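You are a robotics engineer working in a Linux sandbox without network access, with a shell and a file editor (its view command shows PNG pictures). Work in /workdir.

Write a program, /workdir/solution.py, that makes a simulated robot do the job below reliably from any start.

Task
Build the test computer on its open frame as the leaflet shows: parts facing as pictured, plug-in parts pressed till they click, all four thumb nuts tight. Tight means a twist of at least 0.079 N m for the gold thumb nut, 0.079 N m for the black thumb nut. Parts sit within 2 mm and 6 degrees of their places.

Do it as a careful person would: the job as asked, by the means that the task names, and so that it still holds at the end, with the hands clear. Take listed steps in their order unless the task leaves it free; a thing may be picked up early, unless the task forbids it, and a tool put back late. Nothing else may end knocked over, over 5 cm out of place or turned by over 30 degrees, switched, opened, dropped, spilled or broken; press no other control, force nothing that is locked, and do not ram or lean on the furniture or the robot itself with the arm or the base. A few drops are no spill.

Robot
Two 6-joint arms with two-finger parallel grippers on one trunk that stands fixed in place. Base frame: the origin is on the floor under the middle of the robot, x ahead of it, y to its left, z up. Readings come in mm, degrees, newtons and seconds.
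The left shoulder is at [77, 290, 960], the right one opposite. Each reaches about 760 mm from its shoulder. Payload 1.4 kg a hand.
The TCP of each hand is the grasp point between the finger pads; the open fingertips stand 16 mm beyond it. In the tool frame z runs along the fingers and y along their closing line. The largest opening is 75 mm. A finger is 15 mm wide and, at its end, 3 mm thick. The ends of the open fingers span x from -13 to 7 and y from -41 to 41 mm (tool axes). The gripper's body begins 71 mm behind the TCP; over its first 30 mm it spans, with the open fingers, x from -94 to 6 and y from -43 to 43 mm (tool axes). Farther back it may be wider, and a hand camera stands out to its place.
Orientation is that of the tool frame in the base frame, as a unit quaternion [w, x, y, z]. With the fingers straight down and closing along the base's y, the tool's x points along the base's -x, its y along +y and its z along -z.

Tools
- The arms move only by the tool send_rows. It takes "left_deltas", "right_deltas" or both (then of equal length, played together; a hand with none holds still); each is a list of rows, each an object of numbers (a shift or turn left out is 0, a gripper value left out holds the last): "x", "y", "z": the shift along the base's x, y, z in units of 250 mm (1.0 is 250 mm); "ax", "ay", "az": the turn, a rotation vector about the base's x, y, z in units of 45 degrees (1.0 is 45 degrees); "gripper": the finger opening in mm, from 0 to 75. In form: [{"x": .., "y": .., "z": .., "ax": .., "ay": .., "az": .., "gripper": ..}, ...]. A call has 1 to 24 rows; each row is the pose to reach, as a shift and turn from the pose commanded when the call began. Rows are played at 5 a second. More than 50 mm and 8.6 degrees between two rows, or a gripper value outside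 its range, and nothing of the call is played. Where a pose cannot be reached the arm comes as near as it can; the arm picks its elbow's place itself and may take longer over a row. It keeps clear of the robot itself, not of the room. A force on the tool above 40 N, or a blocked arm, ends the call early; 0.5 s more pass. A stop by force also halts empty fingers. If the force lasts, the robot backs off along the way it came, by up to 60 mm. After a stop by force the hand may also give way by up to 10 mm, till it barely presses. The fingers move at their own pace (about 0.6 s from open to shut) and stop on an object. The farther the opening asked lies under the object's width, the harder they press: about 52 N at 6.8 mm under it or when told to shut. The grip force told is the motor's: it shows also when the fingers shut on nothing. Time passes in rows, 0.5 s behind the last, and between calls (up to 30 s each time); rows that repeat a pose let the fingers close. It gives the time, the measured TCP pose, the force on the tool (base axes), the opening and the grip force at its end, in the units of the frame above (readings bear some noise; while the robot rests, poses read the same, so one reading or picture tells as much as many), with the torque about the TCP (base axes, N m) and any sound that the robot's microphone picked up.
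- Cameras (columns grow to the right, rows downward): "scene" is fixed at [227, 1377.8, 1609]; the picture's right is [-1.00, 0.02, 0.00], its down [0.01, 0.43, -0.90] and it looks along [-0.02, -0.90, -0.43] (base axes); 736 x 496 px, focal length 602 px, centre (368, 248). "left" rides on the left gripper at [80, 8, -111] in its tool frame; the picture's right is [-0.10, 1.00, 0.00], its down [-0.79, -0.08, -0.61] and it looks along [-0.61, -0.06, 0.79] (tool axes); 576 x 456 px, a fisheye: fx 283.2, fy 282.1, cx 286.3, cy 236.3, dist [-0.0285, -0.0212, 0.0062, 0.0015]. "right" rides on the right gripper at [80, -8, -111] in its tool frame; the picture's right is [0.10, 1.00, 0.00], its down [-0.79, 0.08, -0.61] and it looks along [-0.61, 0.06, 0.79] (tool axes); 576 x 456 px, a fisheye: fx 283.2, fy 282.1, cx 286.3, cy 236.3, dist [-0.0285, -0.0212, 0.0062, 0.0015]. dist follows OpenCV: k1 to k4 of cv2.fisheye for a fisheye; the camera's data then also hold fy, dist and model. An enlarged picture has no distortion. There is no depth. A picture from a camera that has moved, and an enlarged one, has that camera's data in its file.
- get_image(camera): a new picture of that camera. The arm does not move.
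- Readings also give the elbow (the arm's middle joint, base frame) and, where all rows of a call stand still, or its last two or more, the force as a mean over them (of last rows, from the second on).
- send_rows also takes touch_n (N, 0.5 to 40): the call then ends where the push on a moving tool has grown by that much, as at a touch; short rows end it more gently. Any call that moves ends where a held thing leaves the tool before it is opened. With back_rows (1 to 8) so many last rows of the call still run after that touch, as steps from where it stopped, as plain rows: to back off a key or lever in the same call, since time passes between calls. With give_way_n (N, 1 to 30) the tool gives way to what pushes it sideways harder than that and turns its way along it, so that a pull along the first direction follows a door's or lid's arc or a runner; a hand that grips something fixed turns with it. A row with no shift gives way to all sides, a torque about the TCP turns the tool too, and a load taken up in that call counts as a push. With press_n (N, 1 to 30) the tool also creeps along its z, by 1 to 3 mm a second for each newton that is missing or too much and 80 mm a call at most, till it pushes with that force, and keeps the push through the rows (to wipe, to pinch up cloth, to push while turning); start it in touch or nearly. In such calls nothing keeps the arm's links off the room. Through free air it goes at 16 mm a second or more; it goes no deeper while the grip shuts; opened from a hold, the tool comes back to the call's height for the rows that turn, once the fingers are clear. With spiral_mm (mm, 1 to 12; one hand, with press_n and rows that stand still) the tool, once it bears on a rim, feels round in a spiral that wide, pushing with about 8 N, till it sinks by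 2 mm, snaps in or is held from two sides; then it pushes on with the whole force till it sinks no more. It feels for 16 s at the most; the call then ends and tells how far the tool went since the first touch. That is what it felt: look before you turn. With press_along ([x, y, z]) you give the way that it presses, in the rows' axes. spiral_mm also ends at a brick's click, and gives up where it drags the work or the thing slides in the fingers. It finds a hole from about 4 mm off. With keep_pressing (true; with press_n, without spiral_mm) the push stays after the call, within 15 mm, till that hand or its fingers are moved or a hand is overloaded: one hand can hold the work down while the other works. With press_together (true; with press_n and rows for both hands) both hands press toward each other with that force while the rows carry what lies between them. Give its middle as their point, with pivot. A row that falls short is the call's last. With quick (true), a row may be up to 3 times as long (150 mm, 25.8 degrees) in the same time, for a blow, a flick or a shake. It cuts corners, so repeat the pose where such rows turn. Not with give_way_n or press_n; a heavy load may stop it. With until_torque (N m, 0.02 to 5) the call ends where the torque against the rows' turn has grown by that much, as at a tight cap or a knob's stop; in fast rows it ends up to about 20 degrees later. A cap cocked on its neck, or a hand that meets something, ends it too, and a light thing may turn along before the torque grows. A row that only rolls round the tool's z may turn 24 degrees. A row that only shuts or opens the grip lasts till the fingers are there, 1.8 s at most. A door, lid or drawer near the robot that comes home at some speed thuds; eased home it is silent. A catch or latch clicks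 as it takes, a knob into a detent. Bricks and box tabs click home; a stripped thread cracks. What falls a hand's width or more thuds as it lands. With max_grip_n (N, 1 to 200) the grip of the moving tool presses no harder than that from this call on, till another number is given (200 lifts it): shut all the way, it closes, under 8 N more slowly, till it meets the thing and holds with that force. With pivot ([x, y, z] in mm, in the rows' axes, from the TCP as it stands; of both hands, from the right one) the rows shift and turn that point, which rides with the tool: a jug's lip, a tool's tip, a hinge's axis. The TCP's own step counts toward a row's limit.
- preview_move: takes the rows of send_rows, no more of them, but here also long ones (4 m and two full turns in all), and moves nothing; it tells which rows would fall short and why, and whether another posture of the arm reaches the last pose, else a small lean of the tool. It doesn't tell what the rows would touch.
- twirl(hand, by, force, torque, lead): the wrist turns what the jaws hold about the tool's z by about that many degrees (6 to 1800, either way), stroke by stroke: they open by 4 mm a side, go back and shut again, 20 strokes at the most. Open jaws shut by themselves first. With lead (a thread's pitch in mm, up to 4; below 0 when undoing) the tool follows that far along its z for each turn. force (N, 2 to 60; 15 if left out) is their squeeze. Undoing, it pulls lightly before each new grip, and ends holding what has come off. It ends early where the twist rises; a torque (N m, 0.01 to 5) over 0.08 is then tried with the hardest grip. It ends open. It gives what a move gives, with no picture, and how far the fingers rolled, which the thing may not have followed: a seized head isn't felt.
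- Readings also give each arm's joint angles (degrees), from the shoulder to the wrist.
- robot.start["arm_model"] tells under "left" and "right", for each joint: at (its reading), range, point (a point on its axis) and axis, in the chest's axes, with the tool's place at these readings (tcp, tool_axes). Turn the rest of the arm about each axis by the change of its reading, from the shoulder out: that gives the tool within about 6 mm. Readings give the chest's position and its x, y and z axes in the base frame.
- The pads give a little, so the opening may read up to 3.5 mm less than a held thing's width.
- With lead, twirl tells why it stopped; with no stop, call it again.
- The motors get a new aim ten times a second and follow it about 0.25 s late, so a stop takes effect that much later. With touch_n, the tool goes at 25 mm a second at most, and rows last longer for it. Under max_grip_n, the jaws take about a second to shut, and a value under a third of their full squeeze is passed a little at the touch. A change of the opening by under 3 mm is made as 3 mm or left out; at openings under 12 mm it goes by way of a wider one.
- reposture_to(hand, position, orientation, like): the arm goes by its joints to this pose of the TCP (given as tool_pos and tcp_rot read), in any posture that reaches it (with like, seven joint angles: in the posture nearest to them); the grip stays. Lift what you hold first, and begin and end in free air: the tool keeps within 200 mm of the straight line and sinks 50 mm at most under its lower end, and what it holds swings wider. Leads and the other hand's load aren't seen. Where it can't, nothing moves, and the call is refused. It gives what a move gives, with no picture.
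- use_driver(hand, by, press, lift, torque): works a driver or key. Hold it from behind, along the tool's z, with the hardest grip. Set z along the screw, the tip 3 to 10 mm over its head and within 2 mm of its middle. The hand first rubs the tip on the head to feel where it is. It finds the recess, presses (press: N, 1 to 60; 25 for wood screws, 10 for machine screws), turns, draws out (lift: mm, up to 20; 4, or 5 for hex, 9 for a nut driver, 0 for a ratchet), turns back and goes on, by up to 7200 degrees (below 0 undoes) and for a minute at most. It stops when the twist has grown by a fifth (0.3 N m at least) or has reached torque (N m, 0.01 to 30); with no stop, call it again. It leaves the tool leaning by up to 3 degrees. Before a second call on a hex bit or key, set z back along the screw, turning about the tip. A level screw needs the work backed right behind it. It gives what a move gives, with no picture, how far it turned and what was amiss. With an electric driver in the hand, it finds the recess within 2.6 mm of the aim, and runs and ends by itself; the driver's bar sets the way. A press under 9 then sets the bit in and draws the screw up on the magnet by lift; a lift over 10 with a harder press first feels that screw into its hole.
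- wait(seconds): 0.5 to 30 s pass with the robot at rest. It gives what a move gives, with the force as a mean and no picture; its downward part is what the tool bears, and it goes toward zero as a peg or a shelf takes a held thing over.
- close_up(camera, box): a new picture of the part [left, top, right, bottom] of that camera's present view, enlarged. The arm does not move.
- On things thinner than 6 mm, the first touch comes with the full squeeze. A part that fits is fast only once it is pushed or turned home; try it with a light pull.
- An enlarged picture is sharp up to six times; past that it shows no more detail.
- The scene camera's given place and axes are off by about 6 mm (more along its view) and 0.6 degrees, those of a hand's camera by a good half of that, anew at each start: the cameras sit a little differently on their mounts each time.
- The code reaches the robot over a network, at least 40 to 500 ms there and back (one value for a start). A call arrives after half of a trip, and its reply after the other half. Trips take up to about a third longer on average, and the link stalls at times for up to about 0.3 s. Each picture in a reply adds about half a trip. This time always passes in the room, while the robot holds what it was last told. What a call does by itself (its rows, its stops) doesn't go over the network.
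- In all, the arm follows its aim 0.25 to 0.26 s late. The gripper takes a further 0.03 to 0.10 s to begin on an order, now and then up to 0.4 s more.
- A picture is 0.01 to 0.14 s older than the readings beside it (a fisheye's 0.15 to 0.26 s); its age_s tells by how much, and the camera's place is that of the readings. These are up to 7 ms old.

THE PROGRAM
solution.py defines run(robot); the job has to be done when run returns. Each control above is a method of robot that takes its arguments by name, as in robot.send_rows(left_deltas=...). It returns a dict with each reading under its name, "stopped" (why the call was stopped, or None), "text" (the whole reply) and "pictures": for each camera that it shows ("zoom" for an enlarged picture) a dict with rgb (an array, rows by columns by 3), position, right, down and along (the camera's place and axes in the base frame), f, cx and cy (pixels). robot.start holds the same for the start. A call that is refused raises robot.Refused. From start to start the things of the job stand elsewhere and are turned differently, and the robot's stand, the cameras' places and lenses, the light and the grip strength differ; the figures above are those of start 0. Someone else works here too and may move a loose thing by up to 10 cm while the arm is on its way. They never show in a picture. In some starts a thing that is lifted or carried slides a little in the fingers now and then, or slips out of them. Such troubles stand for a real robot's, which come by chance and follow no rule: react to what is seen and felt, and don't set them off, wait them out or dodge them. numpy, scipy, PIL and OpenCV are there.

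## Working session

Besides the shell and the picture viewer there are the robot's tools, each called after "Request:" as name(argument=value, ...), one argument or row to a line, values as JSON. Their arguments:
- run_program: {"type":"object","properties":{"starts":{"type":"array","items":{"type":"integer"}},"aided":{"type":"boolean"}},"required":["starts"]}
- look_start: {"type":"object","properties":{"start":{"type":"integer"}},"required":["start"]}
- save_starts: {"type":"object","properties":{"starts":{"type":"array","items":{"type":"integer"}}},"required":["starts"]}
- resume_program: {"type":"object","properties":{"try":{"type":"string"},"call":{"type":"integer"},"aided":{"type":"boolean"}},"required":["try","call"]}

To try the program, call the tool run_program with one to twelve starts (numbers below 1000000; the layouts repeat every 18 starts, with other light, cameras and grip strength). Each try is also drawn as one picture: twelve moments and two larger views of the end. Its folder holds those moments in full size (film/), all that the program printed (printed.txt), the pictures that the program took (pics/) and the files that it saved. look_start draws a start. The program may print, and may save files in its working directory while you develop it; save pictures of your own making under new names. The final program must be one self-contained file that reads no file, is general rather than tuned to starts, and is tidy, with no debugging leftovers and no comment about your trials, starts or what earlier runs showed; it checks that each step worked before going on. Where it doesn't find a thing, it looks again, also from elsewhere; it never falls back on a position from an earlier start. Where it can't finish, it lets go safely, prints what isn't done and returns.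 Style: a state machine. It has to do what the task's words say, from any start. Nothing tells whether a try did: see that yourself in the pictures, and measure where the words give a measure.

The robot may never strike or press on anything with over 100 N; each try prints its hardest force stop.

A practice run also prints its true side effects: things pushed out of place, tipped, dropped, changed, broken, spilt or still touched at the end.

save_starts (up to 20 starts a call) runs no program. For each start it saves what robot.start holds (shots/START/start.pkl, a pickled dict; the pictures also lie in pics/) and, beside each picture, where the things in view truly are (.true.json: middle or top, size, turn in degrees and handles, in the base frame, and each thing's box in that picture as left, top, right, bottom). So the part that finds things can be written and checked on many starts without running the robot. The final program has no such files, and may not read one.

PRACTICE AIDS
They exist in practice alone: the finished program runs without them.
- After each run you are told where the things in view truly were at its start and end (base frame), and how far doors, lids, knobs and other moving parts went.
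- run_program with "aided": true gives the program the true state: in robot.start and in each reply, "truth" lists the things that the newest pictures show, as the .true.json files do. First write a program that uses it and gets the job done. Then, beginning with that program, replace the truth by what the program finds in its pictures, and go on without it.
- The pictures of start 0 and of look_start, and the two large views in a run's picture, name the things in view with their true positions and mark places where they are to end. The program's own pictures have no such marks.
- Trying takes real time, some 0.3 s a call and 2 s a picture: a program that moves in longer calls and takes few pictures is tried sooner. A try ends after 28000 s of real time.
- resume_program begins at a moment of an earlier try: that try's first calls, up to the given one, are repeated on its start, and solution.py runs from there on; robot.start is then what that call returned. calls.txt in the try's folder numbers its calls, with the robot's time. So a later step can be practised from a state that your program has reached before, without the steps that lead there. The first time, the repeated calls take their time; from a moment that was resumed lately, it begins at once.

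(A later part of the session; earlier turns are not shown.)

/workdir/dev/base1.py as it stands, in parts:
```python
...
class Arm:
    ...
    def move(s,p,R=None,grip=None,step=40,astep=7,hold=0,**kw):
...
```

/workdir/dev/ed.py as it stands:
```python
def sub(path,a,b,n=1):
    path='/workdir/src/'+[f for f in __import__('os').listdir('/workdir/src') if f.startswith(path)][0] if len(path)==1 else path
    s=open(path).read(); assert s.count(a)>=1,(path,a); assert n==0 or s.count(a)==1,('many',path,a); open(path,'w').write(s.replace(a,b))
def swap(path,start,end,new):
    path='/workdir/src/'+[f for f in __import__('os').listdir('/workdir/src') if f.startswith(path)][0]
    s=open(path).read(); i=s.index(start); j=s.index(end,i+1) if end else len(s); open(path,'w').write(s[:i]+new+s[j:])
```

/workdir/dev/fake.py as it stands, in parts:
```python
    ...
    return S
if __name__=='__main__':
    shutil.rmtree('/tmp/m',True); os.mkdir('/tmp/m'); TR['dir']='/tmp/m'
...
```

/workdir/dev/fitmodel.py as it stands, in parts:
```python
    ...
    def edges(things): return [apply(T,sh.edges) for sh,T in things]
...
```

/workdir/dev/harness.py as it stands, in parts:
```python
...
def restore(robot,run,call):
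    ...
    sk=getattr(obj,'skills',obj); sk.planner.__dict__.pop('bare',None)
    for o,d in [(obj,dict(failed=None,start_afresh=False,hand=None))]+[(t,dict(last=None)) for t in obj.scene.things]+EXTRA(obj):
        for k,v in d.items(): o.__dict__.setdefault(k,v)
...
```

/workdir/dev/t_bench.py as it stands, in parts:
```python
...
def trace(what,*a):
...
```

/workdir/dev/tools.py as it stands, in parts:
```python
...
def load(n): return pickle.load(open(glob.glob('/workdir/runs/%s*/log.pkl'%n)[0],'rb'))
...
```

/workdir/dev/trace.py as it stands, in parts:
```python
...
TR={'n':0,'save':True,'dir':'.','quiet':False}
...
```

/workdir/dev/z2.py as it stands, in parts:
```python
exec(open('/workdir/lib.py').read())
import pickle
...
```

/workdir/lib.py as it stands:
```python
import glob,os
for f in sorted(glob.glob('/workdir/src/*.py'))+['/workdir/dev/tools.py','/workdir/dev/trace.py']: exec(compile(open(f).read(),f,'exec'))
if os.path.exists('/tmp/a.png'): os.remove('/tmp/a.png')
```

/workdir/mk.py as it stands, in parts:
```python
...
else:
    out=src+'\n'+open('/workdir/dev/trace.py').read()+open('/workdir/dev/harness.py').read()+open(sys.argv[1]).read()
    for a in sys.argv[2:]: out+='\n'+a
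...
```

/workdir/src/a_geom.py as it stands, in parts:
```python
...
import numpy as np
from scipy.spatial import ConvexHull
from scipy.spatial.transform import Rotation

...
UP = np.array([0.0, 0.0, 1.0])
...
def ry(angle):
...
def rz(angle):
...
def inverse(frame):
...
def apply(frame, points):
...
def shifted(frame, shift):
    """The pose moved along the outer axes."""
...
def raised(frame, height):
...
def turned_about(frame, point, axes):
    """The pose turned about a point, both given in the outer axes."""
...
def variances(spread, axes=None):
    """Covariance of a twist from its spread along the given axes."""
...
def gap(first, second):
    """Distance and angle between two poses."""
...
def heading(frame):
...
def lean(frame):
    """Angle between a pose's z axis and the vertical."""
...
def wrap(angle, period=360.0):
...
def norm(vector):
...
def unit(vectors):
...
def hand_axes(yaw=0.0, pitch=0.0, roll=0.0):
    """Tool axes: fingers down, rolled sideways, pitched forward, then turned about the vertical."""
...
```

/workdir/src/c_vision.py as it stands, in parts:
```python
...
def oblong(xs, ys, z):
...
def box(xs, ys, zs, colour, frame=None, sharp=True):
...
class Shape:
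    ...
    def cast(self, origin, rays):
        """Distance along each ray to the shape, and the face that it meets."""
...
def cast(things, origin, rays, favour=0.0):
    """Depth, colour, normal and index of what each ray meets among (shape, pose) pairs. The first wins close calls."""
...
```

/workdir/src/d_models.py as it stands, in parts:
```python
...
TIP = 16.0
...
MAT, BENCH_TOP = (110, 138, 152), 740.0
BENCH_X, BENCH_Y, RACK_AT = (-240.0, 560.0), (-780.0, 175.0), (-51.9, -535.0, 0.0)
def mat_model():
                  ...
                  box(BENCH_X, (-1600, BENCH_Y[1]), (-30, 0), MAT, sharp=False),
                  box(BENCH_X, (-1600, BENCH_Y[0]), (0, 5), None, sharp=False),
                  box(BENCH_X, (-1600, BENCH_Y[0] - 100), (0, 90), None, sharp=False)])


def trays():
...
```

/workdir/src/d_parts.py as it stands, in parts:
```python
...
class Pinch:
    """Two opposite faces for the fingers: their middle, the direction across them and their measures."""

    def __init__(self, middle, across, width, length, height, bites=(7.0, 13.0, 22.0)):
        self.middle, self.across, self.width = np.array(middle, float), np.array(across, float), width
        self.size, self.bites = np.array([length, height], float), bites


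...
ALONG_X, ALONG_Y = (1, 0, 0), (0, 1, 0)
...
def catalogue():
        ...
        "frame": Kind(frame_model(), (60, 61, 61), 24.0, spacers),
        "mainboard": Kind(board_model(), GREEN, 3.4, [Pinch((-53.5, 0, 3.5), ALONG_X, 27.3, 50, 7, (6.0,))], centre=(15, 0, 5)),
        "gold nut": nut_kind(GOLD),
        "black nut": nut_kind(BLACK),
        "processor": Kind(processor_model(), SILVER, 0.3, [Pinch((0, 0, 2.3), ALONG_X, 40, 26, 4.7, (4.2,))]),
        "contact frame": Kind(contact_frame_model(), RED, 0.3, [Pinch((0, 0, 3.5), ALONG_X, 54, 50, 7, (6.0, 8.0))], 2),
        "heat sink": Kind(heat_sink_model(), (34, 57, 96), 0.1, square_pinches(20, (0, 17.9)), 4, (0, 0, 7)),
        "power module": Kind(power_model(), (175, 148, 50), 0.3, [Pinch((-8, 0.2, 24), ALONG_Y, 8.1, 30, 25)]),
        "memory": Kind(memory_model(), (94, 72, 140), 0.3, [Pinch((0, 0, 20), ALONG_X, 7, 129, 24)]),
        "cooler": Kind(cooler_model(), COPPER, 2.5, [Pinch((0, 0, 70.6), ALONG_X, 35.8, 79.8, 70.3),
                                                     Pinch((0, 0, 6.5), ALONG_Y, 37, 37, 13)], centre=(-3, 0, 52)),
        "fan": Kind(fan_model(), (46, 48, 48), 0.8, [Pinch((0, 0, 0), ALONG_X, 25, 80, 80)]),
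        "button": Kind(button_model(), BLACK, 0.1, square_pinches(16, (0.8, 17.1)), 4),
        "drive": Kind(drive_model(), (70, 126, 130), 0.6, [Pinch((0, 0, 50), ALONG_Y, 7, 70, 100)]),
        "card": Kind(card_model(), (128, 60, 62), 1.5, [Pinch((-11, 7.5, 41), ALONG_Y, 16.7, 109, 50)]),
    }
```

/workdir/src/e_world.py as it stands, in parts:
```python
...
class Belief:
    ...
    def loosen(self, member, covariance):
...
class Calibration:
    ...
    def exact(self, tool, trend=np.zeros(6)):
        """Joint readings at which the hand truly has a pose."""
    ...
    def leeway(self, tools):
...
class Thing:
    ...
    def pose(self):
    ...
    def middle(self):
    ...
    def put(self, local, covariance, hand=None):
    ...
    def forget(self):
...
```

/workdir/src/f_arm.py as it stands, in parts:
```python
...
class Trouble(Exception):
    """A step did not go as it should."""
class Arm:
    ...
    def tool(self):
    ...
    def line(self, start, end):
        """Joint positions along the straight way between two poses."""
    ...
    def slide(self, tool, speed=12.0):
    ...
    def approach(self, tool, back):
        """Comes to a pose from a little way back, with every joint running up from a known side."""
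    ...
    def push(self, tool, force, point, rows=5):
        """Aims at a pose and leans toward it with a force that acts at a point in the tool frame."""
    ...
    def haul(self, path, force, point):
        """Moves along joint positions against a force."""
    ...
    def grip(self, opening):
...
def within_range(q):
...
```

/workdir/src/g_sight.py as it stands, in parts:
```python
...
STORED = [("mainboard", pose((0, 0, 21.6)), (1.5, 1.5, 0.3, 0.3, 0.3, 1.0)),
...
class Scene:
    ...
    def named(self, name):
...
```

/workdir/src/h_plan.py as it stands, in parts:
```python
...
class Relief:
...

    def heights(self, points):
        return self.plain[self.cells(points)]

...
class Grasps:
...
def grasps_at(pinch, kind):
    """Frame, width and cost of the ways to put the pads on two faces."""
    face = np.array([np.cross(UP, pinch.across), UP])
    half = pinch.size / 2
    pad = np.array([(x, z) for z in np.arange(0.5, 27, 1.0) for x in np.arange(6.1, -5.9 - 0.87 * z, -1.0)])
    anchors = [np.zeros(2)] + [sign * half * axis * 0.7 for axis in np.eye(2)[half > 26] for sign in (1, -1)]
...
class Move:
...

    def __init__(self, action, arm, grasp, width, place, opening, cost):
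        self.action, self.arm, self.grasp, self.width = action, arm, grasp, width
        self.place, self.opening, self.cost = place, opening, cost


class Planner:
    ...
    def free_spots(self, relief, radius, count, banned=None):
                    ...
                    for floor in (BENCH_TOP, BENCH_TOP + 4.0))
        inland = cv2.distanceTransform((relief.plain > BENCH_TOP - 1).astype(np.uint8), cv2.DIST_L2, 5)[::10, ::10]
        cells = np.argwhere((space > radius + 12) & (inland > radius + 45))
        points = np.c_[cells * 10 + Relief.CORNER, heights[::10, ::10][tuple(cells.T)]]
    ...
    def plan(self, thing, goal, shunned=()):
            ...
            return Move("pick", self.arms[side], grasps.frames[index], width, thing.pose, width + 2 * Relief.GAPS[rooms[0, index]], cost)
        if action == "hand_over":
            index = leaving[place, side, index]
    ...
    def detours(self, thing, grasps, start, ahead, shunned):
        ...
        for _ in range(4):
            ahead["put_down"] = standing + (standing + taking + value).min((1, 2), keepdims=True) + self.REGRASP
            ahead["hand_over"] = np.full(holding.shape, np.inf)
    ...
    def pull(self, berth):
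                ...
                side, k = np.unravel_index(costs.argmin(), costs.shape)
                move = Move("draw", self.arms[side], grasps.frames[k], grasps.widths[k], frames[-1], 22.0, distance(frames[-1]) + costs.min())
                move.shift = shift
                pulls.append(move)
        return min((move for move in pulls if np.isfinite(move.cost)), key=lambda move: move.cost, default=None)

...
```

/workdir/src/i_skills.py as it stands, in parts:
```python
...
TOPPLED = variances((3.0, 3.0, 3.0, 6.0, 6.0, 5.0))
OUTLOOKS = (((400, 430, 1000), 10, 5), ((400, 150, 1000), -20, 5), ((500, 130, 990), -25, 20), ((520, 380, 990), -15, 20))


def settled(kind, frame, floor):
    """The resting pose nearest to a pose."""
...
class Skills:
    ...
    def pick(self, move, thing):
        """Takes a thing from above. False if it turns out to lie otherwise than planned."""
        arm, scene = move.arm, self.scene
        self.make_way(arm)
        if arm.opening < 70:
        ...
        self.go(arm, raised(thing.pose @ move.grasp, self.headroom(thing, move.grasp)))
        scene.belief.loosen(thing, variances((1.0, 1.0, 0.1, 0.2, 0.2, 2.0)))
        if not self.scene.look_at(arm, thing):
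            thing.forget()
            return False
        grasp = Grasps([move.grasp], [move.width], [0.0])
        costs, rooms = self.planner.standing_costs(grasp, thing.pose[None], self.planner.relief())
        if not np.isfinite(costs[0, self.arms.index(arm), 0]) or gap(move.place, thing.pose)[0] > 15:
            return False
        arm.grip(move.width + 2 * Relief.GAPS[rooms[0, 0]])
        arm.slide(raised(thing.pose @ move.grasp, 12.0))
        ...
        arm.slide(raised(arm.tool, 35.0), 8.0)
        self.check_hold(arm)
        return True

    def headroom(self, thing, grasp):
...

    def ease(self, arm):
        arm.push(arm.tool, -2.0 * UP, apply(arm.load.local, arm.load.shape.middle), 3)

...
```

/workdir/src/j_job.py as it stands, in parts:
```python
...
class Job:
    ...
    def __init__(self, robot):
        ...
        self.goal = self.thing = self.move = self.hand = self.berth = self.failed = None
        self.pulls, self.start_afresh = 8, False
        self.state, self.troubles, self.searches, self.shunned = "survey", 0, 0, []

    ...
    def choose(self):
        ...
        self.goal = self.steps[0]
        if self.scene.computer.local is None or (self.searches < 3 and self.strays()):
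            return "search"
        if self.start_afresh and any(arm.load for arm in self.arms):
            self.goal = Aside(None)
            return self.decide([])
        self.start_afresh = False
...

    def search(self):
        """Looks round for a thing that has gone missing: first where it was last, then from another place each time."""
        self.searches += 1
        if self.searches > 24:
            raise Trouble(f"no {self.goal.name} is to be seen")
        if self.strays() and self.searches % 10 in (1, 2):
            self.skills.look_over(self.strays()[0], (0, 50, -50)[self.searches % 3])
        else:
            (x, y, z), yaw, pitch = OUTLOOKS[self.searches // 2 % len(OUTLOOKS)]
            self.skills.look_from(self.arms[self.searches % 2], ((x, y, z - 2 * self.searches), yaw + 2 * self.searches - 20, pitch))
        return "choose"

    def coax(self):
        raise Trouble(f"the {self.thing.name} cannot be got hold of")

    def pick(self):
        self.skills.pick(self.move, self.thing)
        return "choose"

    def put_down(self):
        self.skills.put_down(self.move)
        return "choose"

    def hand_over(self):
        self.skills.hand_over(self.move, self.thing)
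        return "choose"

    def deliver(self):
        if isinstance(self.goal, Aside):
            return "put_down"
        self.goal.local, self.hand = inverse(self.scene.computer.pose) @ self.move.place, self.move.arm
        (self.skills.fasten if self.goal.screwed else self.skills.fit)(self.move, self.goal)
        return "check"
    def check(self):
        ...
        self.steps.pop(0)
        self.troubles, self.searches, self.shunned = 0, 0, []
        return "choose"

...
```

View /tmp/a.png

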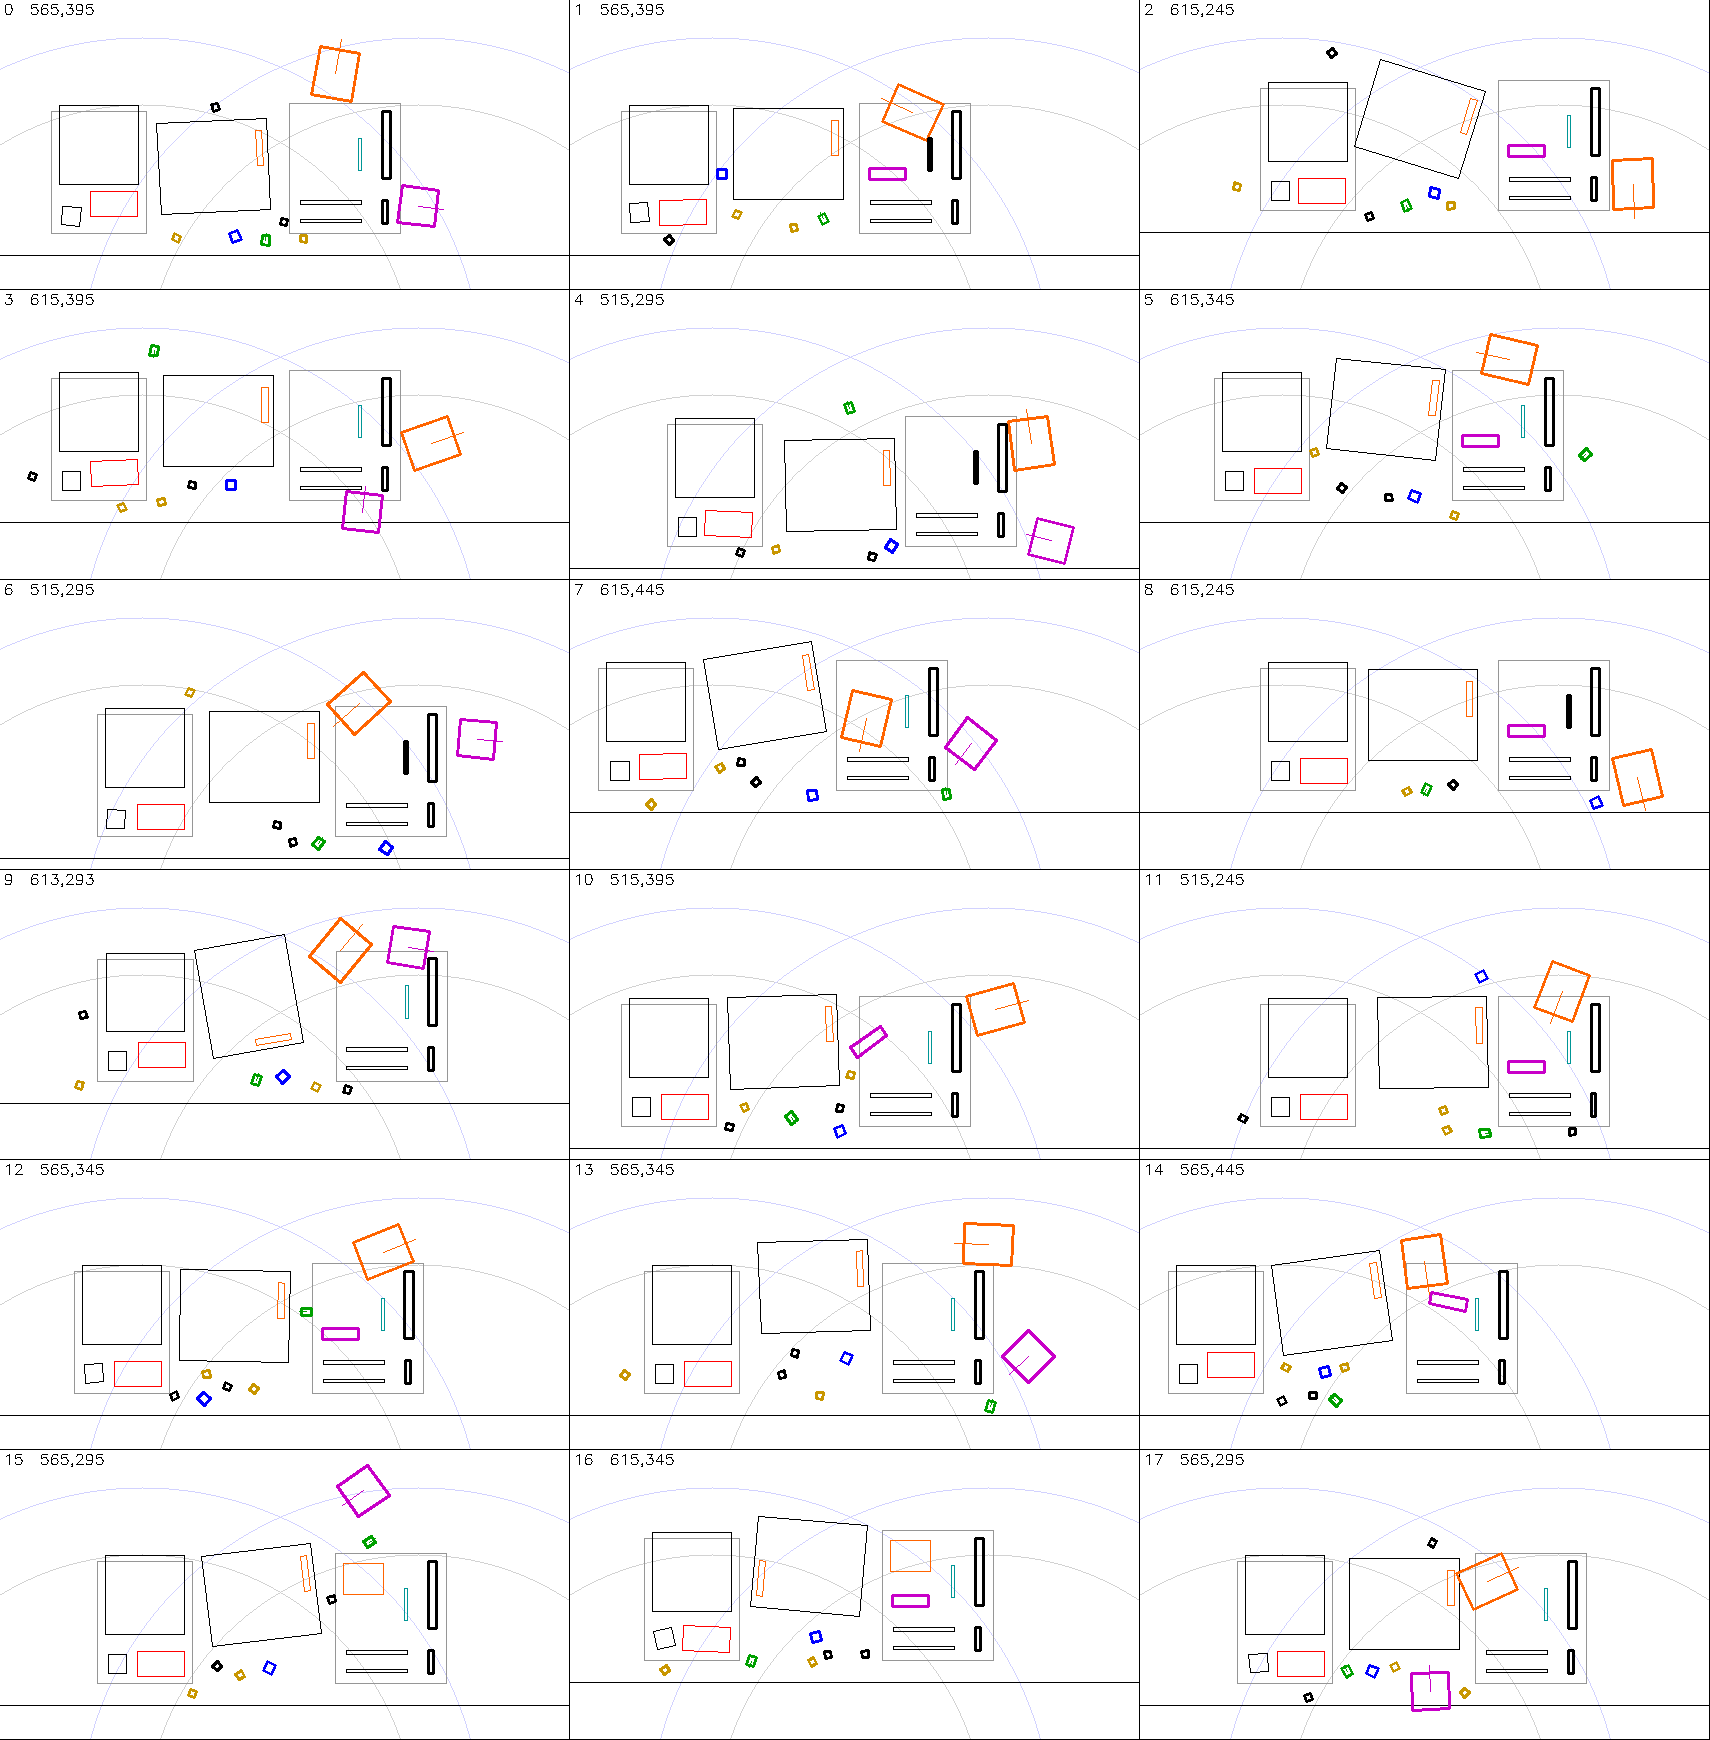

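```bash
cd /workdir && cat > /tmp/e.py <<'EOF'
exec(open('dev/ed.py').read())
P='/workdir/src/d_parts.py'
sub(P,'''    def __init__(self, middle, across, width, length, height, bites=(7.0, 13.0, 22.0)):
        self.middle, self.across, self.width = np.array(middle, float), np.array(across, float), width
''','''    def __init__(self, middle, across, width, length, height, bites=(7.0, 13.0, 22.0), up=UP):
        self.middle, self.across, self.width = np.array(middle, float), np.array(across, float), width
        self.face = np.array([np.cross(up, across), up], float)
''')
sub(P,'''[Pinch((-8, 0.2, 24), ALONG_Y, 8.1, 30, 25)]),''','''[Pinch((-8, 0.2, 24), ALONG_Y, 8.1, 30, 25),
                                                                  Pinch((0, 0, 5.5), ALONG_X, 50, 8, 11, (6.5,))]),''')
sub(P,'''[Pinch((0, 0, 20), ALONG_X, 7, 129, 24)]),''','''[Pinch((0, 0, 20), ALONG_X, 7, 129, 24),
                                                            Pinch((0, 0, 16.4), UP, 32.8, 50, 6.8, (5.8,), ALONG_X)]),''')
sub(P,'''[Pinch((0, 0, 0), ALONG_X, 25, 80, 80)]),''','''[Pinch((0, 0, 0), ALONG_X, 25, 80, 80)],
                    rests=[pose((0, 0, 40)), *(pose((0, 0, 12.5), ry(angle)) for angle in (90, -90))]),''')
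sub(P,'''[Pinch((0, 0, 50), ALONG_Y, 7, 70, 100)]),''','''[Pinch((0, 0, 50), ALONG_Y, 7, 70, 100),
                                                           Pinch((0, 0, 40), ALONG_X, 70, 7, 50, (6.0,))]),''')
sub(P,'''[Pinch((-11, 7.5, 41), ALONG_Y, 16.7, 109, 50)]),''','''[Pinch((-11, 7.5, 41), ALONG_Y, 16.7, 109, 50),
                                                        Pinch((-11, 8.3, 41.1), UP, 49.8, 50, 15, (11.0,), ALONG_Y),
                                                        Pinch((0, 0, 34), UP, 68, 50, 3.4, (6.2,), ALONG_Y)]),''')
sub('h','''    face = np.array([np.cross(UP, pinch.across), UP])
    half = pinch.size / 2
''','''    face, half = pinch.face, pinch.size / 2
''')
sub('/workdir/src/d_models.py','''box(BENCH_X, (-1600, BENCH_Y[0]), (0, 5), None''','''box(BENCH_X, (-1600, BENCH_Y[0]), (0, 7), None''')
sub('a','''from scipy.spatial import ConvexHull
''','''from scipy.sparse import coo_matrix
from scipy.sparse.csgraph import dijkstra
from scipy.spatial import ConvexHull
''')
sub('h','''    def heights(self, points):
''','''    def spaces(self, low, high):
        """For each cell, the distance to the nearest one whose height over the bench lies outside a range."""
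        inside = (self.plain > BENCH_TOP + low) & (self.plain < BENCH_TOP + high)
        return cv2.distanceTransform(inside.astype(np.uint8), cv2.DIST_L2, 5)

    def heights(self, points):
''')
sub('h','''        inland = cv2.distanceTransform((relief.plain > BENCH_TOP - 1).astype(np.uint8), cv2.DIST_L2, 5)[::10, ::10]
''','''        inland = relief.spaces(-1.0, np.inf)[::10, ::10]
''')
sub('h','''    def __init__(self, action, arm, grasp, width, place, opening, cost):
        self.action, self.arm, self.grasp, self.width = action, arm, grasp, width
        self.place, self.opening, self.cost = place, opening, cost
''','''    def __init__(self, action, arm, grasp, width, place, opening, cost, shift=None):
        self.action, self.arm, self.grasp, self.width = action, arm, grasp, width
        self.place, self.opening, self.cost, self.shift = place, opening, cost, shift
''')
sub('h','''                move = Move("draw", self.arms[side], grasps.frames[k], grasps.widths[k], frames[-1], 22.0, distance(frames[-1]) + costs.min())
                move.shift = shift
                pulls.append(move)
''','''                cost = distance(frames[-1]) + costs.min()
                pulls.append(Move("draw", self.arms[side], grasps.frames[k], grasps.widths[k], frames[-1], 22.0, cost, shift))
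''')
open('/workdir/src/h_slide.py','w').write('''

# ------------------------------------------------- things that no grasp fits

class Chart:
    """The cheapest ways along which a thing can slide from where it lies."""

    STEP = 5

    def __init__(self, thing, relief, arms):
        hull = ConvexHull((apply(thing.pose, thing.shape.corners) - thing.middle)[:, :2])
        inner, outer = -hull.equations[:, 2].max(), np.linalg.norm(hull.points, axis=1).max()
        floor = max(relief.heights(thing.middle[:2] + 0.8 * hull.points[hull.vertices]).min() - BENCH_TOP, 0.0)
        tall, low, edge = (relief.spaces(*limits)[::self.STEP, ::self.STEP]
                           for limits in ((-np.inf, floor + 6.0), (-np.inf, floor + 2.0), (-1.0, np.inf)))
        self.points = np.moveaxis(np.indices(tall.shape), 0, -1) * self.STEP + Relief.CORNER
        reach = np.min([np.linalg.norm(self.points - arm.chain.base[:2], axis=-1) for arm in arms], axis=0)
        danger = sum(weight * np.maximum(need - space, 0) for weight, need, space in (
            (0.6, outer + 6, tall), (6.0, inner + 2, tall), (0.2, outer + 4, low), (3.0, inner + 2, low),
            (0.5, 45, edge), (8.0, 18, edge), (0.03, reach, 520)))
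        index, links = np.arange(tall.size).reshape(tall.shape), []
        for step in itertools.product(range(-2, 3), repeat=2):
            if math.gcd(*step) == 1:
                here, there = index[2:-2, 2:-2].ravel(), np.roll(index, step, (0, 1))[2:-2, 2:-2].ravel()
                worse = np.maximum(danger.flat[there] - danger.flat[here], 0)
                links.append((self.STEP * norm(step) * (1 + 0.05 * danger.flat[there]) + 4.0 * worse, here, there))
        weights, *ends = map(np.concatenate, zip(*links))
        graph = coo_matrix((weights, ends), (tall.size,) * 2)
        self.costs, self.before = dijkstra(graph, indices=self.cell(thing.middle), return_predecessors=True)

    def cell(self, point):
        cells = np.rint((point[..., :2] - Relief.CORNER) / self.STEP).astype(int)
        return np.ravel_multi_index(tuple(np.moveaxis(cells, -1, 0)), self.points.shape[:2], mode="clip")

    def legs(self, goal):
        """Ends of straight first legs of the way to a point."""
        cells = [self.cell(goal)]
        while self.before[cells[-1]] >= 0:
            cells.append(self.before[cells[-1]])
        way = np.vstack([self.points.reshape(-1, 2)[cells[:0:-1]], goal[:2]])
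        straight = [k for k in range(1, len(way)) if norm(way[k] - way[0]) < 130
                    and np.abs((way[:k] - way[0]) @ unit(way[k] - way[0])[::-1].dot(np.diag((1, -1)))).max() < 5.0]
        return [way[k] for k in sorted({math.ceil(share * max(straight, default=0)) for share in (1.0, 0.6, 0.3)})]


def tipping_path(flip):
    """Tool poses and forces that roll the flat fan up over a tray's edge, which is the y axis, with x into the tray."""
    contact, tools, forces = np.array([-80.0, 0.0, 11.0]), [], []
    for angle in range(0, 91, 10):
        axes = hand_axes(180, np.interp(angle, (0, 90), (-20, 0))) @ rz(flip)
        tools.append(pose(ry(angle) @ contact - axes @ rz(-flip) @ (2.8 if flip else 6.6, 0, TIP), axes))
        forces.append(-6.0 * unit(ry(angle) @ contact))
    return np.array(tools), np.array(forces)


class Coaxer:
    """Plans to slide a thing under the fingertips until it can be grasped, or, for the flat fan, tipped up."""

    def __init__(self, planner):
        self.planner, self.scene, self.arms = planner, planner.scene, planner.arms

    def plan(self, thing):
        relief = self.planner.relief(thing)
        chart = Chart(thing, relief, self.arms)
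        if (thing.pose @ grasps_of(thing.kind).frames)[:, 2, 2].min() < -0.4:
            goal = self.handy_place(thing, relief, chart)
            return None if goal is None else self.stroke(thing, relief, chart, goal, 0.0)
        tipping = self.tipping(thing, relief, chart)
        if tipping is None:
            return None
        goal = apply(tipping.place, (-48, 0, 0))
        askew = wrap(heading(tipping.place) - math.degrees(math.atan2(thing.pose[1, 1], thing.pose[0, 1])), 90)
        depth, along, _ = apply(inverse(tipping.place), thing.middle)
        if -64 < depth < -36 and abs(along) < 9 and abs(askew) < 16:
            return tipping
        return self.stroke(thing, relief, chart, goal, askew)

    def handy_place(self, thing, relief, chart):
        """The point nearest along the chart where the thing is easy to grasp."""
        points, grasps = chart.points[::3, ::3].reshape(-1, 2), grasps_of(thing.kind)
        points = points[np.argsort(chart.costs[chart.cell(points)])][6:1500]
        for part in np.array_split(points, 30):
            places = np.array([shifted(thing.pose, np.r_[point - thing.middle[:2], 0]) for point in part])
            costs = (self.planner.standing_costs(grasps, places, relief)[0] + grasps.costs).min((1, 2))
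            if costs.min() < 8.0:
                return part[np.argmin(costs + chart.costs[chart.cell(part)] / 25)]

    def tipping(self, thing, relief, chart):
        """The move that tips the flat fan up at the best place along the trays' edges."""
        walls = []
        for tray, frame in trays():
            corners = apply(self.scene.bench.pose @ frame, tray.solids[0].corners[4:])
            for first, last in zip(corners, np.roll(corners, -1, 0)):
                along = unit(last - first)
                axes = np.c_[np.cross(UP, along), -along, UP]
                walls += [pose(first + along * length, axes) for length in np.arange(25, norm(last - first) - 25, 4)]
        walls = np.array(walls)
        lying, standing, near = (relief.heights(placed(walls, sheet(oblong(xs, (-half, half), 0), 2.0))).max(1) - BENCH_TOP
                                 for xs, half in (((-92, -3), 44), ((2, 17), 44), ((2, 25), 54)))
        middles = placed(walls, np.array([[-48.0, 0, 0]]))[:, 0]
        aside = np.abs(np.einsum("ki,ki->k", thing.middle - middles, walls[:, :3, 1]))
        extra = chart.costs[chart.cell(middles)] / 40 + 3.0 * (near > 5) + np.minimum(aside, 12) / 8
        good = (lying < 1) & (standing < 5) & (relief.heights(middles) > BENCH_TOP - 1)
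        walls, extra, moves = walls[good], extra[good], []
        for flip, opening in ((0, 40.0), (90, 0.0), (-90, 0.0)):
            tools = tipping_path(flip)[0][::3]
            path = Grasps([shifted(tools[0], (-25, 0, 0)), *tools], [opening] * 5, np.zeros(5))
            costs = self.planner.standing_costs(path, walls, relief)[0].max(2) + extra[:, None] + abs(flip) / 30
            if np.isfinite(costs).any():
                k, side = np.unravel_index(costs.argmin(), costs.shape)
                moves.append(Move("tip_up", self.arms[side], flip, 0.0, walls[k], opening, costs.min()))
        return min(moves, key=lambda move: move.cost, default=None)

    def touches(self, thing, way):
        """Ways to set the fingertips on a thing's top, in its own frame."""
        offsets = [-5.0 * way] if thing.shape.radius < 20 else [0 * way, *(26.0 * rz(angle)[:, 0] for angle in range(0, 360, 45))]
        tips, touches = oblong((-5.9, 6.6), (-2.8, 2.8), TIP), []
        hands = [(hand_axes(yaw, pitch) @ rz(roll), roll) for yaw, pitch, roll in itertools.product(
            range(-90, 91, 15), (0, 15, 30, 45, 55, 64), (0, 60, -60, 90, -90, 115, -115))]
        for offset in offsets:
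            above = thing.middle + offset + 150.0 * UP
            point = above - UP * cast([(thing.shape, thing.pose)], above, -UP[None])[0][0]
            for axes, roll in hands if np.isfinite(point[2]) else ():
                heights = tips @ axes[2]
                frame = inverse(thing.pose) @ pose(point - axes @ tips[heights < heights.min() + 0.3].mean(0), axes)
                paired = thing.name == "fan" and not offset.any() and not roll
                touches.append((frame, 54.0 * paired, 0.02 * norm(offset) + 0.05 * abs(np.cross(offset, way)[2])))
        return Grasps(*zip(*touches))

    def stroke(self, thing, relief, chart, goal, askew):
        """The best straight slide along the way to a goal, which with two fingertips also turns the thing."""
        whole, moves = self.planner.relief(), []
        for end in chart.legs(goal):
            shift = np.r_[end - thing.middle[:2], 0.0]
            touches = self.touches(thing, unit(shift))
            start = self.planner.standing_costs(touches, raised(thing.pose, 3.5)[None], whole)[0][0] + touches.costs
            for paired in (False, True):
                chosen = np.isfinite(start).any(0) & ((touches.widths > 0) == paired)
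                angle = paired * np.clip(askew, -15 - 0.5 * norm(shift), 15 + 0.5 * norm(shift))
                places = np.array([shifted(turned_about(thing.pose, thing.middle, rz(share * angle)), share * shift)
                                   for share in (0.25, 0.5, 0.75, 1.0)])
                some = touches.some(chosen)
                costs = start[:, chosen] + self.planner.standing_costs(some, places, relief)[0].max(0)
                if np.isfinite(costs).any():
                    side, k = np.unravel_index(costs.argmin(), costs.shape)
                    cost = costs.min() - 12.0 * math.log(norm(shift) + 5) - 0.2 * abs(angle) - paired
                    moves.append(Move("drag", self.arms[side], some.frames[k], 0.0, places[-1], some.widths[k], cost, shift))
        return min(moves, key=lambda move: move.cost, default=None)
''')
sub('i','''    def ease(self, arm):
''','''    def drag(self, move, thing):
        """Slides a thing along under the fingertips."""
        arm, tips, force = move.arm, np.array([0.0, 0.0, TIP]), 4.0 if thing.shape.radius < 20 else 6.0
        self.make_way(arm)
        arm.grip(move.opening)
        self.go(arm, raised(thing.pose @ move.grasp, 30.0))
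        if not self.find_again(arm, thing):
            return
        self.settle(arm, lambda: raised(thing.pose @ move.grasp, 4.0), 10.0 * UP)
        arm.slide(raised(thing.pose @ move.grasp, -1.0), 2.5)
        arm.push(arm.tool, -force * UP, tips)
        start, end = arm.tool, move.place @ move.grasp
        end[2, 3] = start[2, 3]
        arm.haul(arm.line(start, end), force * (0.45 * unit(move.shift) - UP), tips)
        trace("dragged", move.shift, apply(arm.tool, tips) - apply(start, tips), arm.force)
        arm.push(arm.tool, np.zeros(3), tips)
        self.withdraw(arm, 45.0)
        thing.put(move.place, variances((8, 8, 1.0, 1.5, 1.5, 10)))
        if not self.scene.look_at(arm, thing, 0.5):
            thing.forget()

    def tip_up(self, move, thing):
        """Pushes the flat fan against a tray's edge and rolls it up on end over that edge."""
        arm, wall, tips = move.arm, move.place, np.array([0.0, 0.0, TIP])
        tools, forces = tipping_path(move.grasp)
        self.make_way(arm)
        arm.grip(move.opening)
        self.go(arm, raised(wall @ shifted(tools[0], (-22, 0, 0)), 40.0))
        if not self.find_again(arm, thing):
            return
        outermost = apply(inverse(wall) @ thing.pose, thing.shape.corners)[:, 0].min()
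        arm.approach(wall @ shifted(tools[0], (outermost + 76.0, 0, 0)), 25.0 * UP)
        tools, forces = wall @ tools, forces @ wall[:3, :3].T
        arm.haul(arm.line(arm.tool, tools[0]), 0.5 * forces[0], tips)
        arm.push(tools[0], forces[0], tips)
        trace("against", (inverse(tools[0]) @ arm.tool)[:3, 3], arm.force)
        arm.haul([arm.calibration.exact(tool) for tool in tools], forces, tips)
        trace("tipped", (inverse(tools[-1]) @ arm.tool)[:3, 3], arm.force)
        arm.push(arm.tool, np.zeros(3), tips)
        self.withdraw(arm, 45.0)
        arm.grip(75)
        thing.put(wall @ pose((8.5, 0, 40), rz(0 if thing.pose[2, 0] > 0 else 180)), variances((3, 5, 2, 3, 5, 4), wall[:3, :3]))
        if not self.scene.look_at(arm, thing, 0.5):
            thing.forget()

    def find_again(self, arm, thing):
        """Whether a thing on the bench still lies much as it did."""
        before = thing.pose
        self.scene.belief.loosen(thing, variances((1.0, 1.0, 0.1, 0.2, 0.2, 2.0)))
        if not self.scene.look_at(arm, thing):
            thing.forget()
        return thing.local is not None and gap(before, thing.pose)[0] < 15

    def ease(self, arm):
''')
sub('i','''        scene.belief.loosen(thing, variances((1.0, 1.0, 0.1, 0.2, 0.2, 2.0)))
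        if not self.scene.look_at(arm, thing):
            thing.forget()
            return False
        grasp = Grasps''','''        if not self.find_again(arm, thing):
            return
        grasp = Grasps''')
sub('i','''        if not np.isfinite(costs[0, self.arms.index(arm), 0]) or gap(move.place, thing.pose)[0] > 15:
            return False
''','''        if not np.isfinite(costs[0, self.arms.index(arm), 0]):
            return
''')
sub('i','''        self.check_hold(arm)
        return True
''','''        self.check_hold(arm)
''')
sub('i','''        """Takes a thing from above. False if it turns out to lie otherwise than planned."""
        arm, scene = move.arm, self.scene
''','''        """Takes a thing from above, unless it turns out to lie otherwise than planned."""
        arm = move.arm
''')
sub('i','''OUTLOOKS = (((400, 430, 1000), 10, 5), ((400, 150, 1000), -20, 5), ((500, 130, 990), -25, 20), ((520, 380, 990), -15, 20))
''','''OUTLOOKS = (((400, 430, 1000), 10, 5), ((400, 150, 1000), -20, 5), ((500, 130, 990), -25, 20), ((520, 380, 990), -15, 20))
NOOKS = (((370, 300, 950), 0, -12), ((600, 220, 935), -10, 30), ((370, 150, 945), -45, -8), ((570, 70, 935), -30, 30),
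         ((400, 400, 945), 45, 0), ((600, 400, 935), 10, 30))
''')
swap('j','    def search(self):','    def pick(self):','''    def search(self):
        """Looks round for what is missing: first where a thing was last, then from another place each time."""
        self.searches += 1
        if self.searches > 44:
            raise Trouble(f"no {self.goal.name} is to be seen")
        if self.strays() and self.searches % 12 in (1, 2):
            self.skills.look_over(self.strays()[0], (0, 50, -50)[self.searches % 3])
        else:
            self.lookouts += 1
            rounds, k = divmod(self.lookouts // 2, len(NOOKS + OUTLOOKS))
            (x, y, z), yaw, pitch = (NOOKS + OUTLOOKS)[k]
            self.skills.look_from(self.arms[self.lookouts % 2], ((x, y - 25 * (rounds % 3), z), yaw + 15 * (rounds % 3), pitch))
        return "choose"

    def coax(self):
        """Plans for a thing that no grasp fits."""
        self.coaxings += 1
        self.move = Coaxer(self.planner).plan(self.thing) if self.thing.hand is None and self.coaxings < 25 else None
        if self.move is None:
            raise Trouble(f"the {self.thing.name} cannot be got hold of")
        trace("coax", self.thing.name, self.move.action, self.move.arm.side, self.move.cost, self.move.opening, self.move.shift, self.move.place[:3, 3])
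        return self.move.action

    def drag(self):
        self.skills.drag(self.move, self.thing)
        return "choose"

    def tip_up(self):
        self.skills.tip_up(self.move, self.thing)
        return "choose"

''')
sub('j','''(self.searches < 3 and self.strays()):
            return "search"
''','''(self.searches < 3 and self.strays()):
            return "search"
        if self.lookouts < 2 * len(NOOKS) - 1 and len(self.scene.placed()) < len(self.scene.things):
            return "search"
''')
sub('j','''        self.pulls, self.start_afresh = 8, False
''','''        self.pulls, self.lookouts, self.coaxings, self.start_afresh = 8, -1, 0, False
''')
sub('j','''        self.troubles, self.searches, self.shunned = 0, 0, []
''','''        self.troubles, self.searches, self.coaxings, self.shunned = 0, 0, 0, []
''')
sub('/workdir/dev/harness.py','hand=None))','hand=None,lookouts=20,coaxings=0))')
EOF
python3 /tmp/e.py; cat mk.py; cat > dev/sim.py <<'EOF'
"""ideal execution of the whole plan in a true layout: sim.py N.. """
exec(open('/workdir/lib.py').read())
import json,sys
TR['quiet']=True
NAMES={'bare mainboard':'mainboard','black thumb nut':'black nut','gold thumb nut':'gold nut','chipset heat sink':'heat sink','contact frame':'contact frame','cooler fan':'fan','open test frame':'frame','start button module':'button','tower cooler':'cooler'}
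MORE={4:[('gold nut',621,83)],6:[('gold nut',627,28),('gold nut',635,197)],8:[('gold nut',748,117),('black nut',735,46)]}
def truth(s):
    seen={}
    for c in ('scene','left','right'):
        for t in json.load(open(f'/workdir/shots/{s}/pics/000_{c}.true.json'))['things']: seen[(t['name'],tuple(t['centre']))]=t
    return list(seen.values())
class R0:
    Refused=type('Refused',(Exception,),{})
def world(s):
    R=R0(); R.start=pickle.load(open(f'/workdir/shots/{s}/start.pkl','rb')); job=Job(R); S=job.scene; T=truth(s)
    B=[t for t in T if 'mainboard' in t['name']][0]['centre']; Z=np.zeros((6,6))
    S.bench.put(pose((B[0],B[1],740)),Z)
    for th,(n,st,_) in zip(S.things,STORED): th.put(S.bench.pose@st,Z)
    for t in T:
        n=NAMES.get(t['name'])
        if n in(None,'mainboard'): continue
        th=[x for x in S.named(n) if x.local is None or 'nut' not in n]
        if not th: continue
        th=th[0]; A=rz(t['yaw']+90)@ry(-t['tilt']); mid=(-16,0,53) if n=='cooler' else th.shape.middle
        P=pose(np.array(t['centre'])-A@mid,A)
        if n=='frame' or 'nut' in n or n=='heat sink': P[2,3]=740 if t['centre'][2]-t['size'][2]/2<742 else 744
        th.put(P,Z)
    for n,x,y in MORE.get(s,()):
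        th=[x for x in S.named(n) if x.local is None]
        if th: th[0].put(pose((x,y,740)),Z)
    k=0
    for th in S.things:
        if th.local is None: print('  (missing',th.name,')'); th.put(pose((B[0]-150+40*k,B[1]+135,740))@th.kind.rests[0],Z); k+=1
    for a in S.arms: a.oriented=True; a.goal=a.resting.copy(); a.posture.q=a.resting.copy(); a.opening=75.
    job.state='choose'; job.lookouts=99
    return job
def at(arm,tool): arm.goal=within_range(arm.calibration.exact(tool)); arm.posture.q=arm.goal.copy()
def desc(arm,tool):
    q=arm.calibration.exact(tool); return '%s tilt%.0f q3=%.0f lee%.0f'%(arm.side[0],180-lean(tool),q[2],leeway(q))
def play(job,verbose=True,only=None):
    S=job.scene; K=job.skills; Z=np.zeros((6,6)); out=[]; n=0
    def goto(arm,tool,opening=None):
        o=S.arms[arm is S.arms[0]]
        if opening is not None: arm.opening=opening
        if o.load is None: o.goal=o.resting.copy(); o.posture.q=o.resting.copy()
        K.planner.way(arm,within_range(arm.calibration.exact(tool))); at(arm,tool)
    while job.steps and n<150:
        st,m,th=job.state,job.move,job.thing; n+=1
        try:
            if st in('choose','arrange','coax'):
                t=time.time(); job.state=getattr(job,st)(); t=time.time()-t
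                if t>8: out.append('[%s %.0fs]'%(st,t))
                continue
            job.state='choose'
            if st=='pick':
                goto(m.arm,raised(th.pose@m.grasp,K.headroom(th,m.grasp)),75.); out.append('\n  %s(%.0f): pick %s'%(th.name,m.cost,desc(m.arm,th.pose@m.grasp)))
                at(m.arm,raised(th.pose@m.grasp,35)); th.put(inverse(m.grasp),Z,m.arm); th.width=m.arm.opening=m.width; m.arm.load=th
            elif st=='put_down' or st=='deliver' and isinstance(job.goal,Aside):
                goto(m.arm,raised(m.place,22)@m.grasp); out.append('down@%d,%d l%.0f %s'%(*m.place[:2,3],lean(m.place),desc(m.arm,m.place@m.grasp))); th.put(m.place,Z); m.arm.load=None; at(m.arm,raised(m.place@m.grasp,50))
            elif st=='hand_over':
                g=th.hand; goto(g,m.place@inverse(th.local)); out.append('over %s -> %s'%(desc(g,m.place@inverse(th.local)),desc(m.arm,m.place@m.grasp)))
                goto(m.arm,m.place@m.grasp@pose((0,0,-55)),m.opening); at(m.arm,m.place@m.grasp); g.load=None; th.put(inverse(m.grasp),Z,m.arm); m.arm.load=th; th.width=m.arm.opening=m.width
                at(g,g.tool@pose((0,0,-55))); K.planner.way(g,g.resting); g.goal=g.resting.copy(); g.posture.q=g.resting.copy()
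            elif st=='deliver':
                seat=job.goal; seat.local=inverse(S.computer.pose)@m.place; goto(m.arm,raised(m.place,seat.rim+16)@m.grasp); out.append('SEAT %s gap%.0f'%(desc(m.arm,m.place@m.grasp),(m.opening-m.width)/2))
                th.put(m.place,Z); m.arm.load=None; at(m.arm,raised(m.place@m.grasp,50))
                if seat.screwed: e,a=K.strokes(m.arm,th,seat); out.append('stroke%d tilt%.0f'%(a,180-lean(e)))
                elif len(seat.forces)>1:
                    try: a,g,o=K.planner.prod(th); out.append('prod '+desc(a,th.pose@g))
                    except Trouble: out.append('NOPROD')
                K.join(th,seat); job.steps.pop(0); job.coaxings=0
            elif st=='draw': S.computer.put(m.place,Z); out.append('draw%d'%norm(m.shift))
            elif st=='drag':
                goto(m.arm,raised(th.pose@m.grasp,30),m.opening); out.append('\n  drag %s %s o%d %s'%(th.name,m.shift[:2].round(),m.opening,desc(m.arm,th.pose@m.grasp))); th.put(m.place,Z); at(m.arm,raised(m.place@m.grasp,45))
            elif st=='tip_up':
                tools=m.place@tipping_path(m.grasp)[0]; out.append('tip@%d,%d h%d flip%d %s'%(*(m.place-S.bench.pose)[:2,3],heading(m.place),m.grasp,desc(m.arm,tools[0]))); goto(m.arm,raised(tools[0],40),m.opening)
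                th.put(m.place@pose((8.5,0,40),rz(0 if th.pose[2,0]>0 else 180)),Z); at(m.arm,raised(tools[-1],45))
            else: raise Trouble('state '+st)
        except Trouble as e:
            out.append('\n  !!! %s %s: %s'%(st,job.thing and job.thing.name,e)); job.state='choose'; job.coaxings=0
            if job.pulls: job.pulls=0; continue
            seat=job.steps.pop(0)
            for a in S.arms:
                a.load=None; a.goal=a.resting.copy(); a.posture.q=a.resting.copy()
            if job.thing in S.things: K.join(job.thing,seat)
    return ' '.join(out)
if __name__=='__main__':
    for s in map(int,sys.argv[1:]):
        t=time.time(); job=world(s); txt=play(job); open('/tmp/sim%d.txt'%s,'w').write('L%d %.0fs frame@%s\n%s\n'%(s,time.time()-t,job.scene.computer.pose[:2,3].round(),txt))
EOF
export OMP_NUM_THREADS=1; (python3 dev/sim.py 13 & python3 dev/sim.py 15; wait); cat /tmp/sim13.txt /tmp/sim15.txt
```

```text
#!/usr/bin/env python3
"""mk.py [dev script] -> solution.py (with trace + harness); mk.py final -> clean build"""
import sys,glob,re
src=''.join(open(f).read() for f in sorted(glob.glob('/workdir/src/*.py')))
if sys.argv[1]=='final':
    out=re.sub(r'(?m)^\s*trace\(.*\)\n','',src)
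else:
    out=src+'\n'+open('/workdir/dev/trace.py').read()+open('/workdir/dev/harness.py').read()+open(sys.argv[1]).read()
    for a in sys.argv[2:]: out+='\n'+a
compile(out,'solution.py','exec'); open('/workdir/solution.py','w').write(out)
L13 296s frame@[439.  98.]

  black nut(2): pick l tilt0 q3=81 lee31 down@450,360 l0 l tilt0 q3=97 lee39 
  gold nut(2): pick r tilt0 q3=58 lee20 down@380,-410 l0 r tilt0 q3=115 lee39 
  heat sink(3): pick r tilt15 q3=68 lee25 down@400,-340 l0 r tilt15 q3=121 lee44 
  black nut(5): pick r tilt30 q3=63 lee22 down@550,-110 l0 r tilt30 q3=71 lee26 draw65 draw65 draw65 draw35 
  mainboard(6): pick l tilt15 q3=78 lee29 SEAT l tilt15 q3=85 lee33 gap5 
  gold nut(3): pick l tilt0 q3=96 lee38 SEAT l tilt0 q3=110 lee45 gap7 stroke240 tilt0 
  gold nut(3): pick r tilt15 q3=119 lee46 SEAT r tilt15 q3=84 lee33 gap7 stroke220 tilt0 
  processor(5): pick l tilt0 q3=110 lee18 SEAT l tilt0 q3=74 lee28 gap5 
  contact frame(3): pick l tilt0 q3=110 lee37 SEAT l tilt0 q3=74 lee28 gap7 
  heat sink(13): pick r tilt45 q3=137 lee28 SEAT r tilt45 q3=67 lee24 gap3 prod l tilt0 q3=95 lee38 
  black nut(3): pick l tilt0 q3=98 lee39 SEAT l tilt0 q3=72 lee27 gap7 stroke220 tilt0 
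  black nut(7): pick r tilt30 q3=86 lee33 SEAT r tilt30 q3=66 lee23 gap7 stroke140 tilt30 
  power module(3): pick r tilt15 q3=118 lee47 SEAT r tilt15 q3=61 lee21 gap7 prod l tilt0 q3=61 lee21 
  memory(3): pick r tilt15 q3=110 lee43 SEAT r tilt15 q3=62 lee22 gap7 prod l tilt0 q3=88 lee35 
  memory(6): pick r tilt15 q3=107 lee42 SEAT r tilt15 q3=69 lee25 gap3 prod l tilt0 q3=94 lee38 
  drag cooler [ -1. -32.] o0 r tilt45 q3=60 lee21 
  drag cooler [-30. -30.] o0 r tilt45 q3=60 lee21 
  drag cooler [-95.   0.] o0 r tilt30 q3=56 lee18 
  cooler(27): pick r tilt2 q3=37 lee9 over r tilt68 q3=139 lee26 -> l tilt56 q3=78 lee27 SEAT l tilt15 q3=91 lee14 gap7 prod l tilt10 q3=70 lee26 
  drag fan [ 2. 21.] o54 r tilt0 q3=95 lee37 
  drag fan [-2.  7.] o54 r tilt0 q3=95 lee38 tip@-111,-654 h90 flip-90 r tilt20 q3=71 lee26 [choose 12s] 
  drag fan [ -8. -24.] o54 r tilt0 q3=94 lee35 [choose 10s] 
  drag fan [-25.  -5.] o54 r tilt0 q3=96 lee36 [choose 13s] 
  drag fan [  0. -30.] o54 r tilt0 q3=103 lee39 [choose 13s] 
  drag fan [ 0. 15.] o54 r tilt0 q3=102 lee38 [choose 12s] 
  drag fan [  0. -30.] o54 r tilt0 q3=102 lee38 [choose 12s] 
  drag fan [  0. -15.] o54 r tilt0 q3=99 lee37 [choose 12s] 
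  drag fan [ 0. 30.] o54 r tilt0 q3=98 lee37 [choose 12s] 
  drag fan [ 0. 15.] o54 r tilt0 q3=102 lee38 
  drag fan [  0. -30.] o54 r tilt0 q3=102 lee38 [choose 10s] 
  drag fan [  0. -15.] o54 r tilt0 q3=99 lee37 [choose 10s] 
  drag fan [ 0. 30.] o54 r tilt0 q3=98 lee37 
  drag fan [ 0. 15.] o54 r tilt0 q3=102 lee38 [choose 8s] 
  drag fan [  0. -30.] o54 r tilt0 q3=102 lee38 [choose 9s] 
  drag fan [  0. -15.] o54 r tilt0 q3=99 lee37 [choose 9s]Traceback (most recent call last):
  File "/workdir/dev/sim.py", line 2, in <module>
    exec(open('/workdir/lib.py').read())
    ~~~~^^^^^^^^^^^^^^^^^^^^^^^^^^^^^^^^
  File "<string>", line 3, in <module>
FileNotFoundError: [Errno 2] No such file or directory: '/tmp/a.png'
/workdir/src/h_slide.py:122: RuntimeWarning: invalid value encountered in multiply
  point = above - UP * cast([(thing.shape, thing.pose)], above, -UP[None])[0][0]
cat: /tmp/sim15.txt: No such file or directory
```

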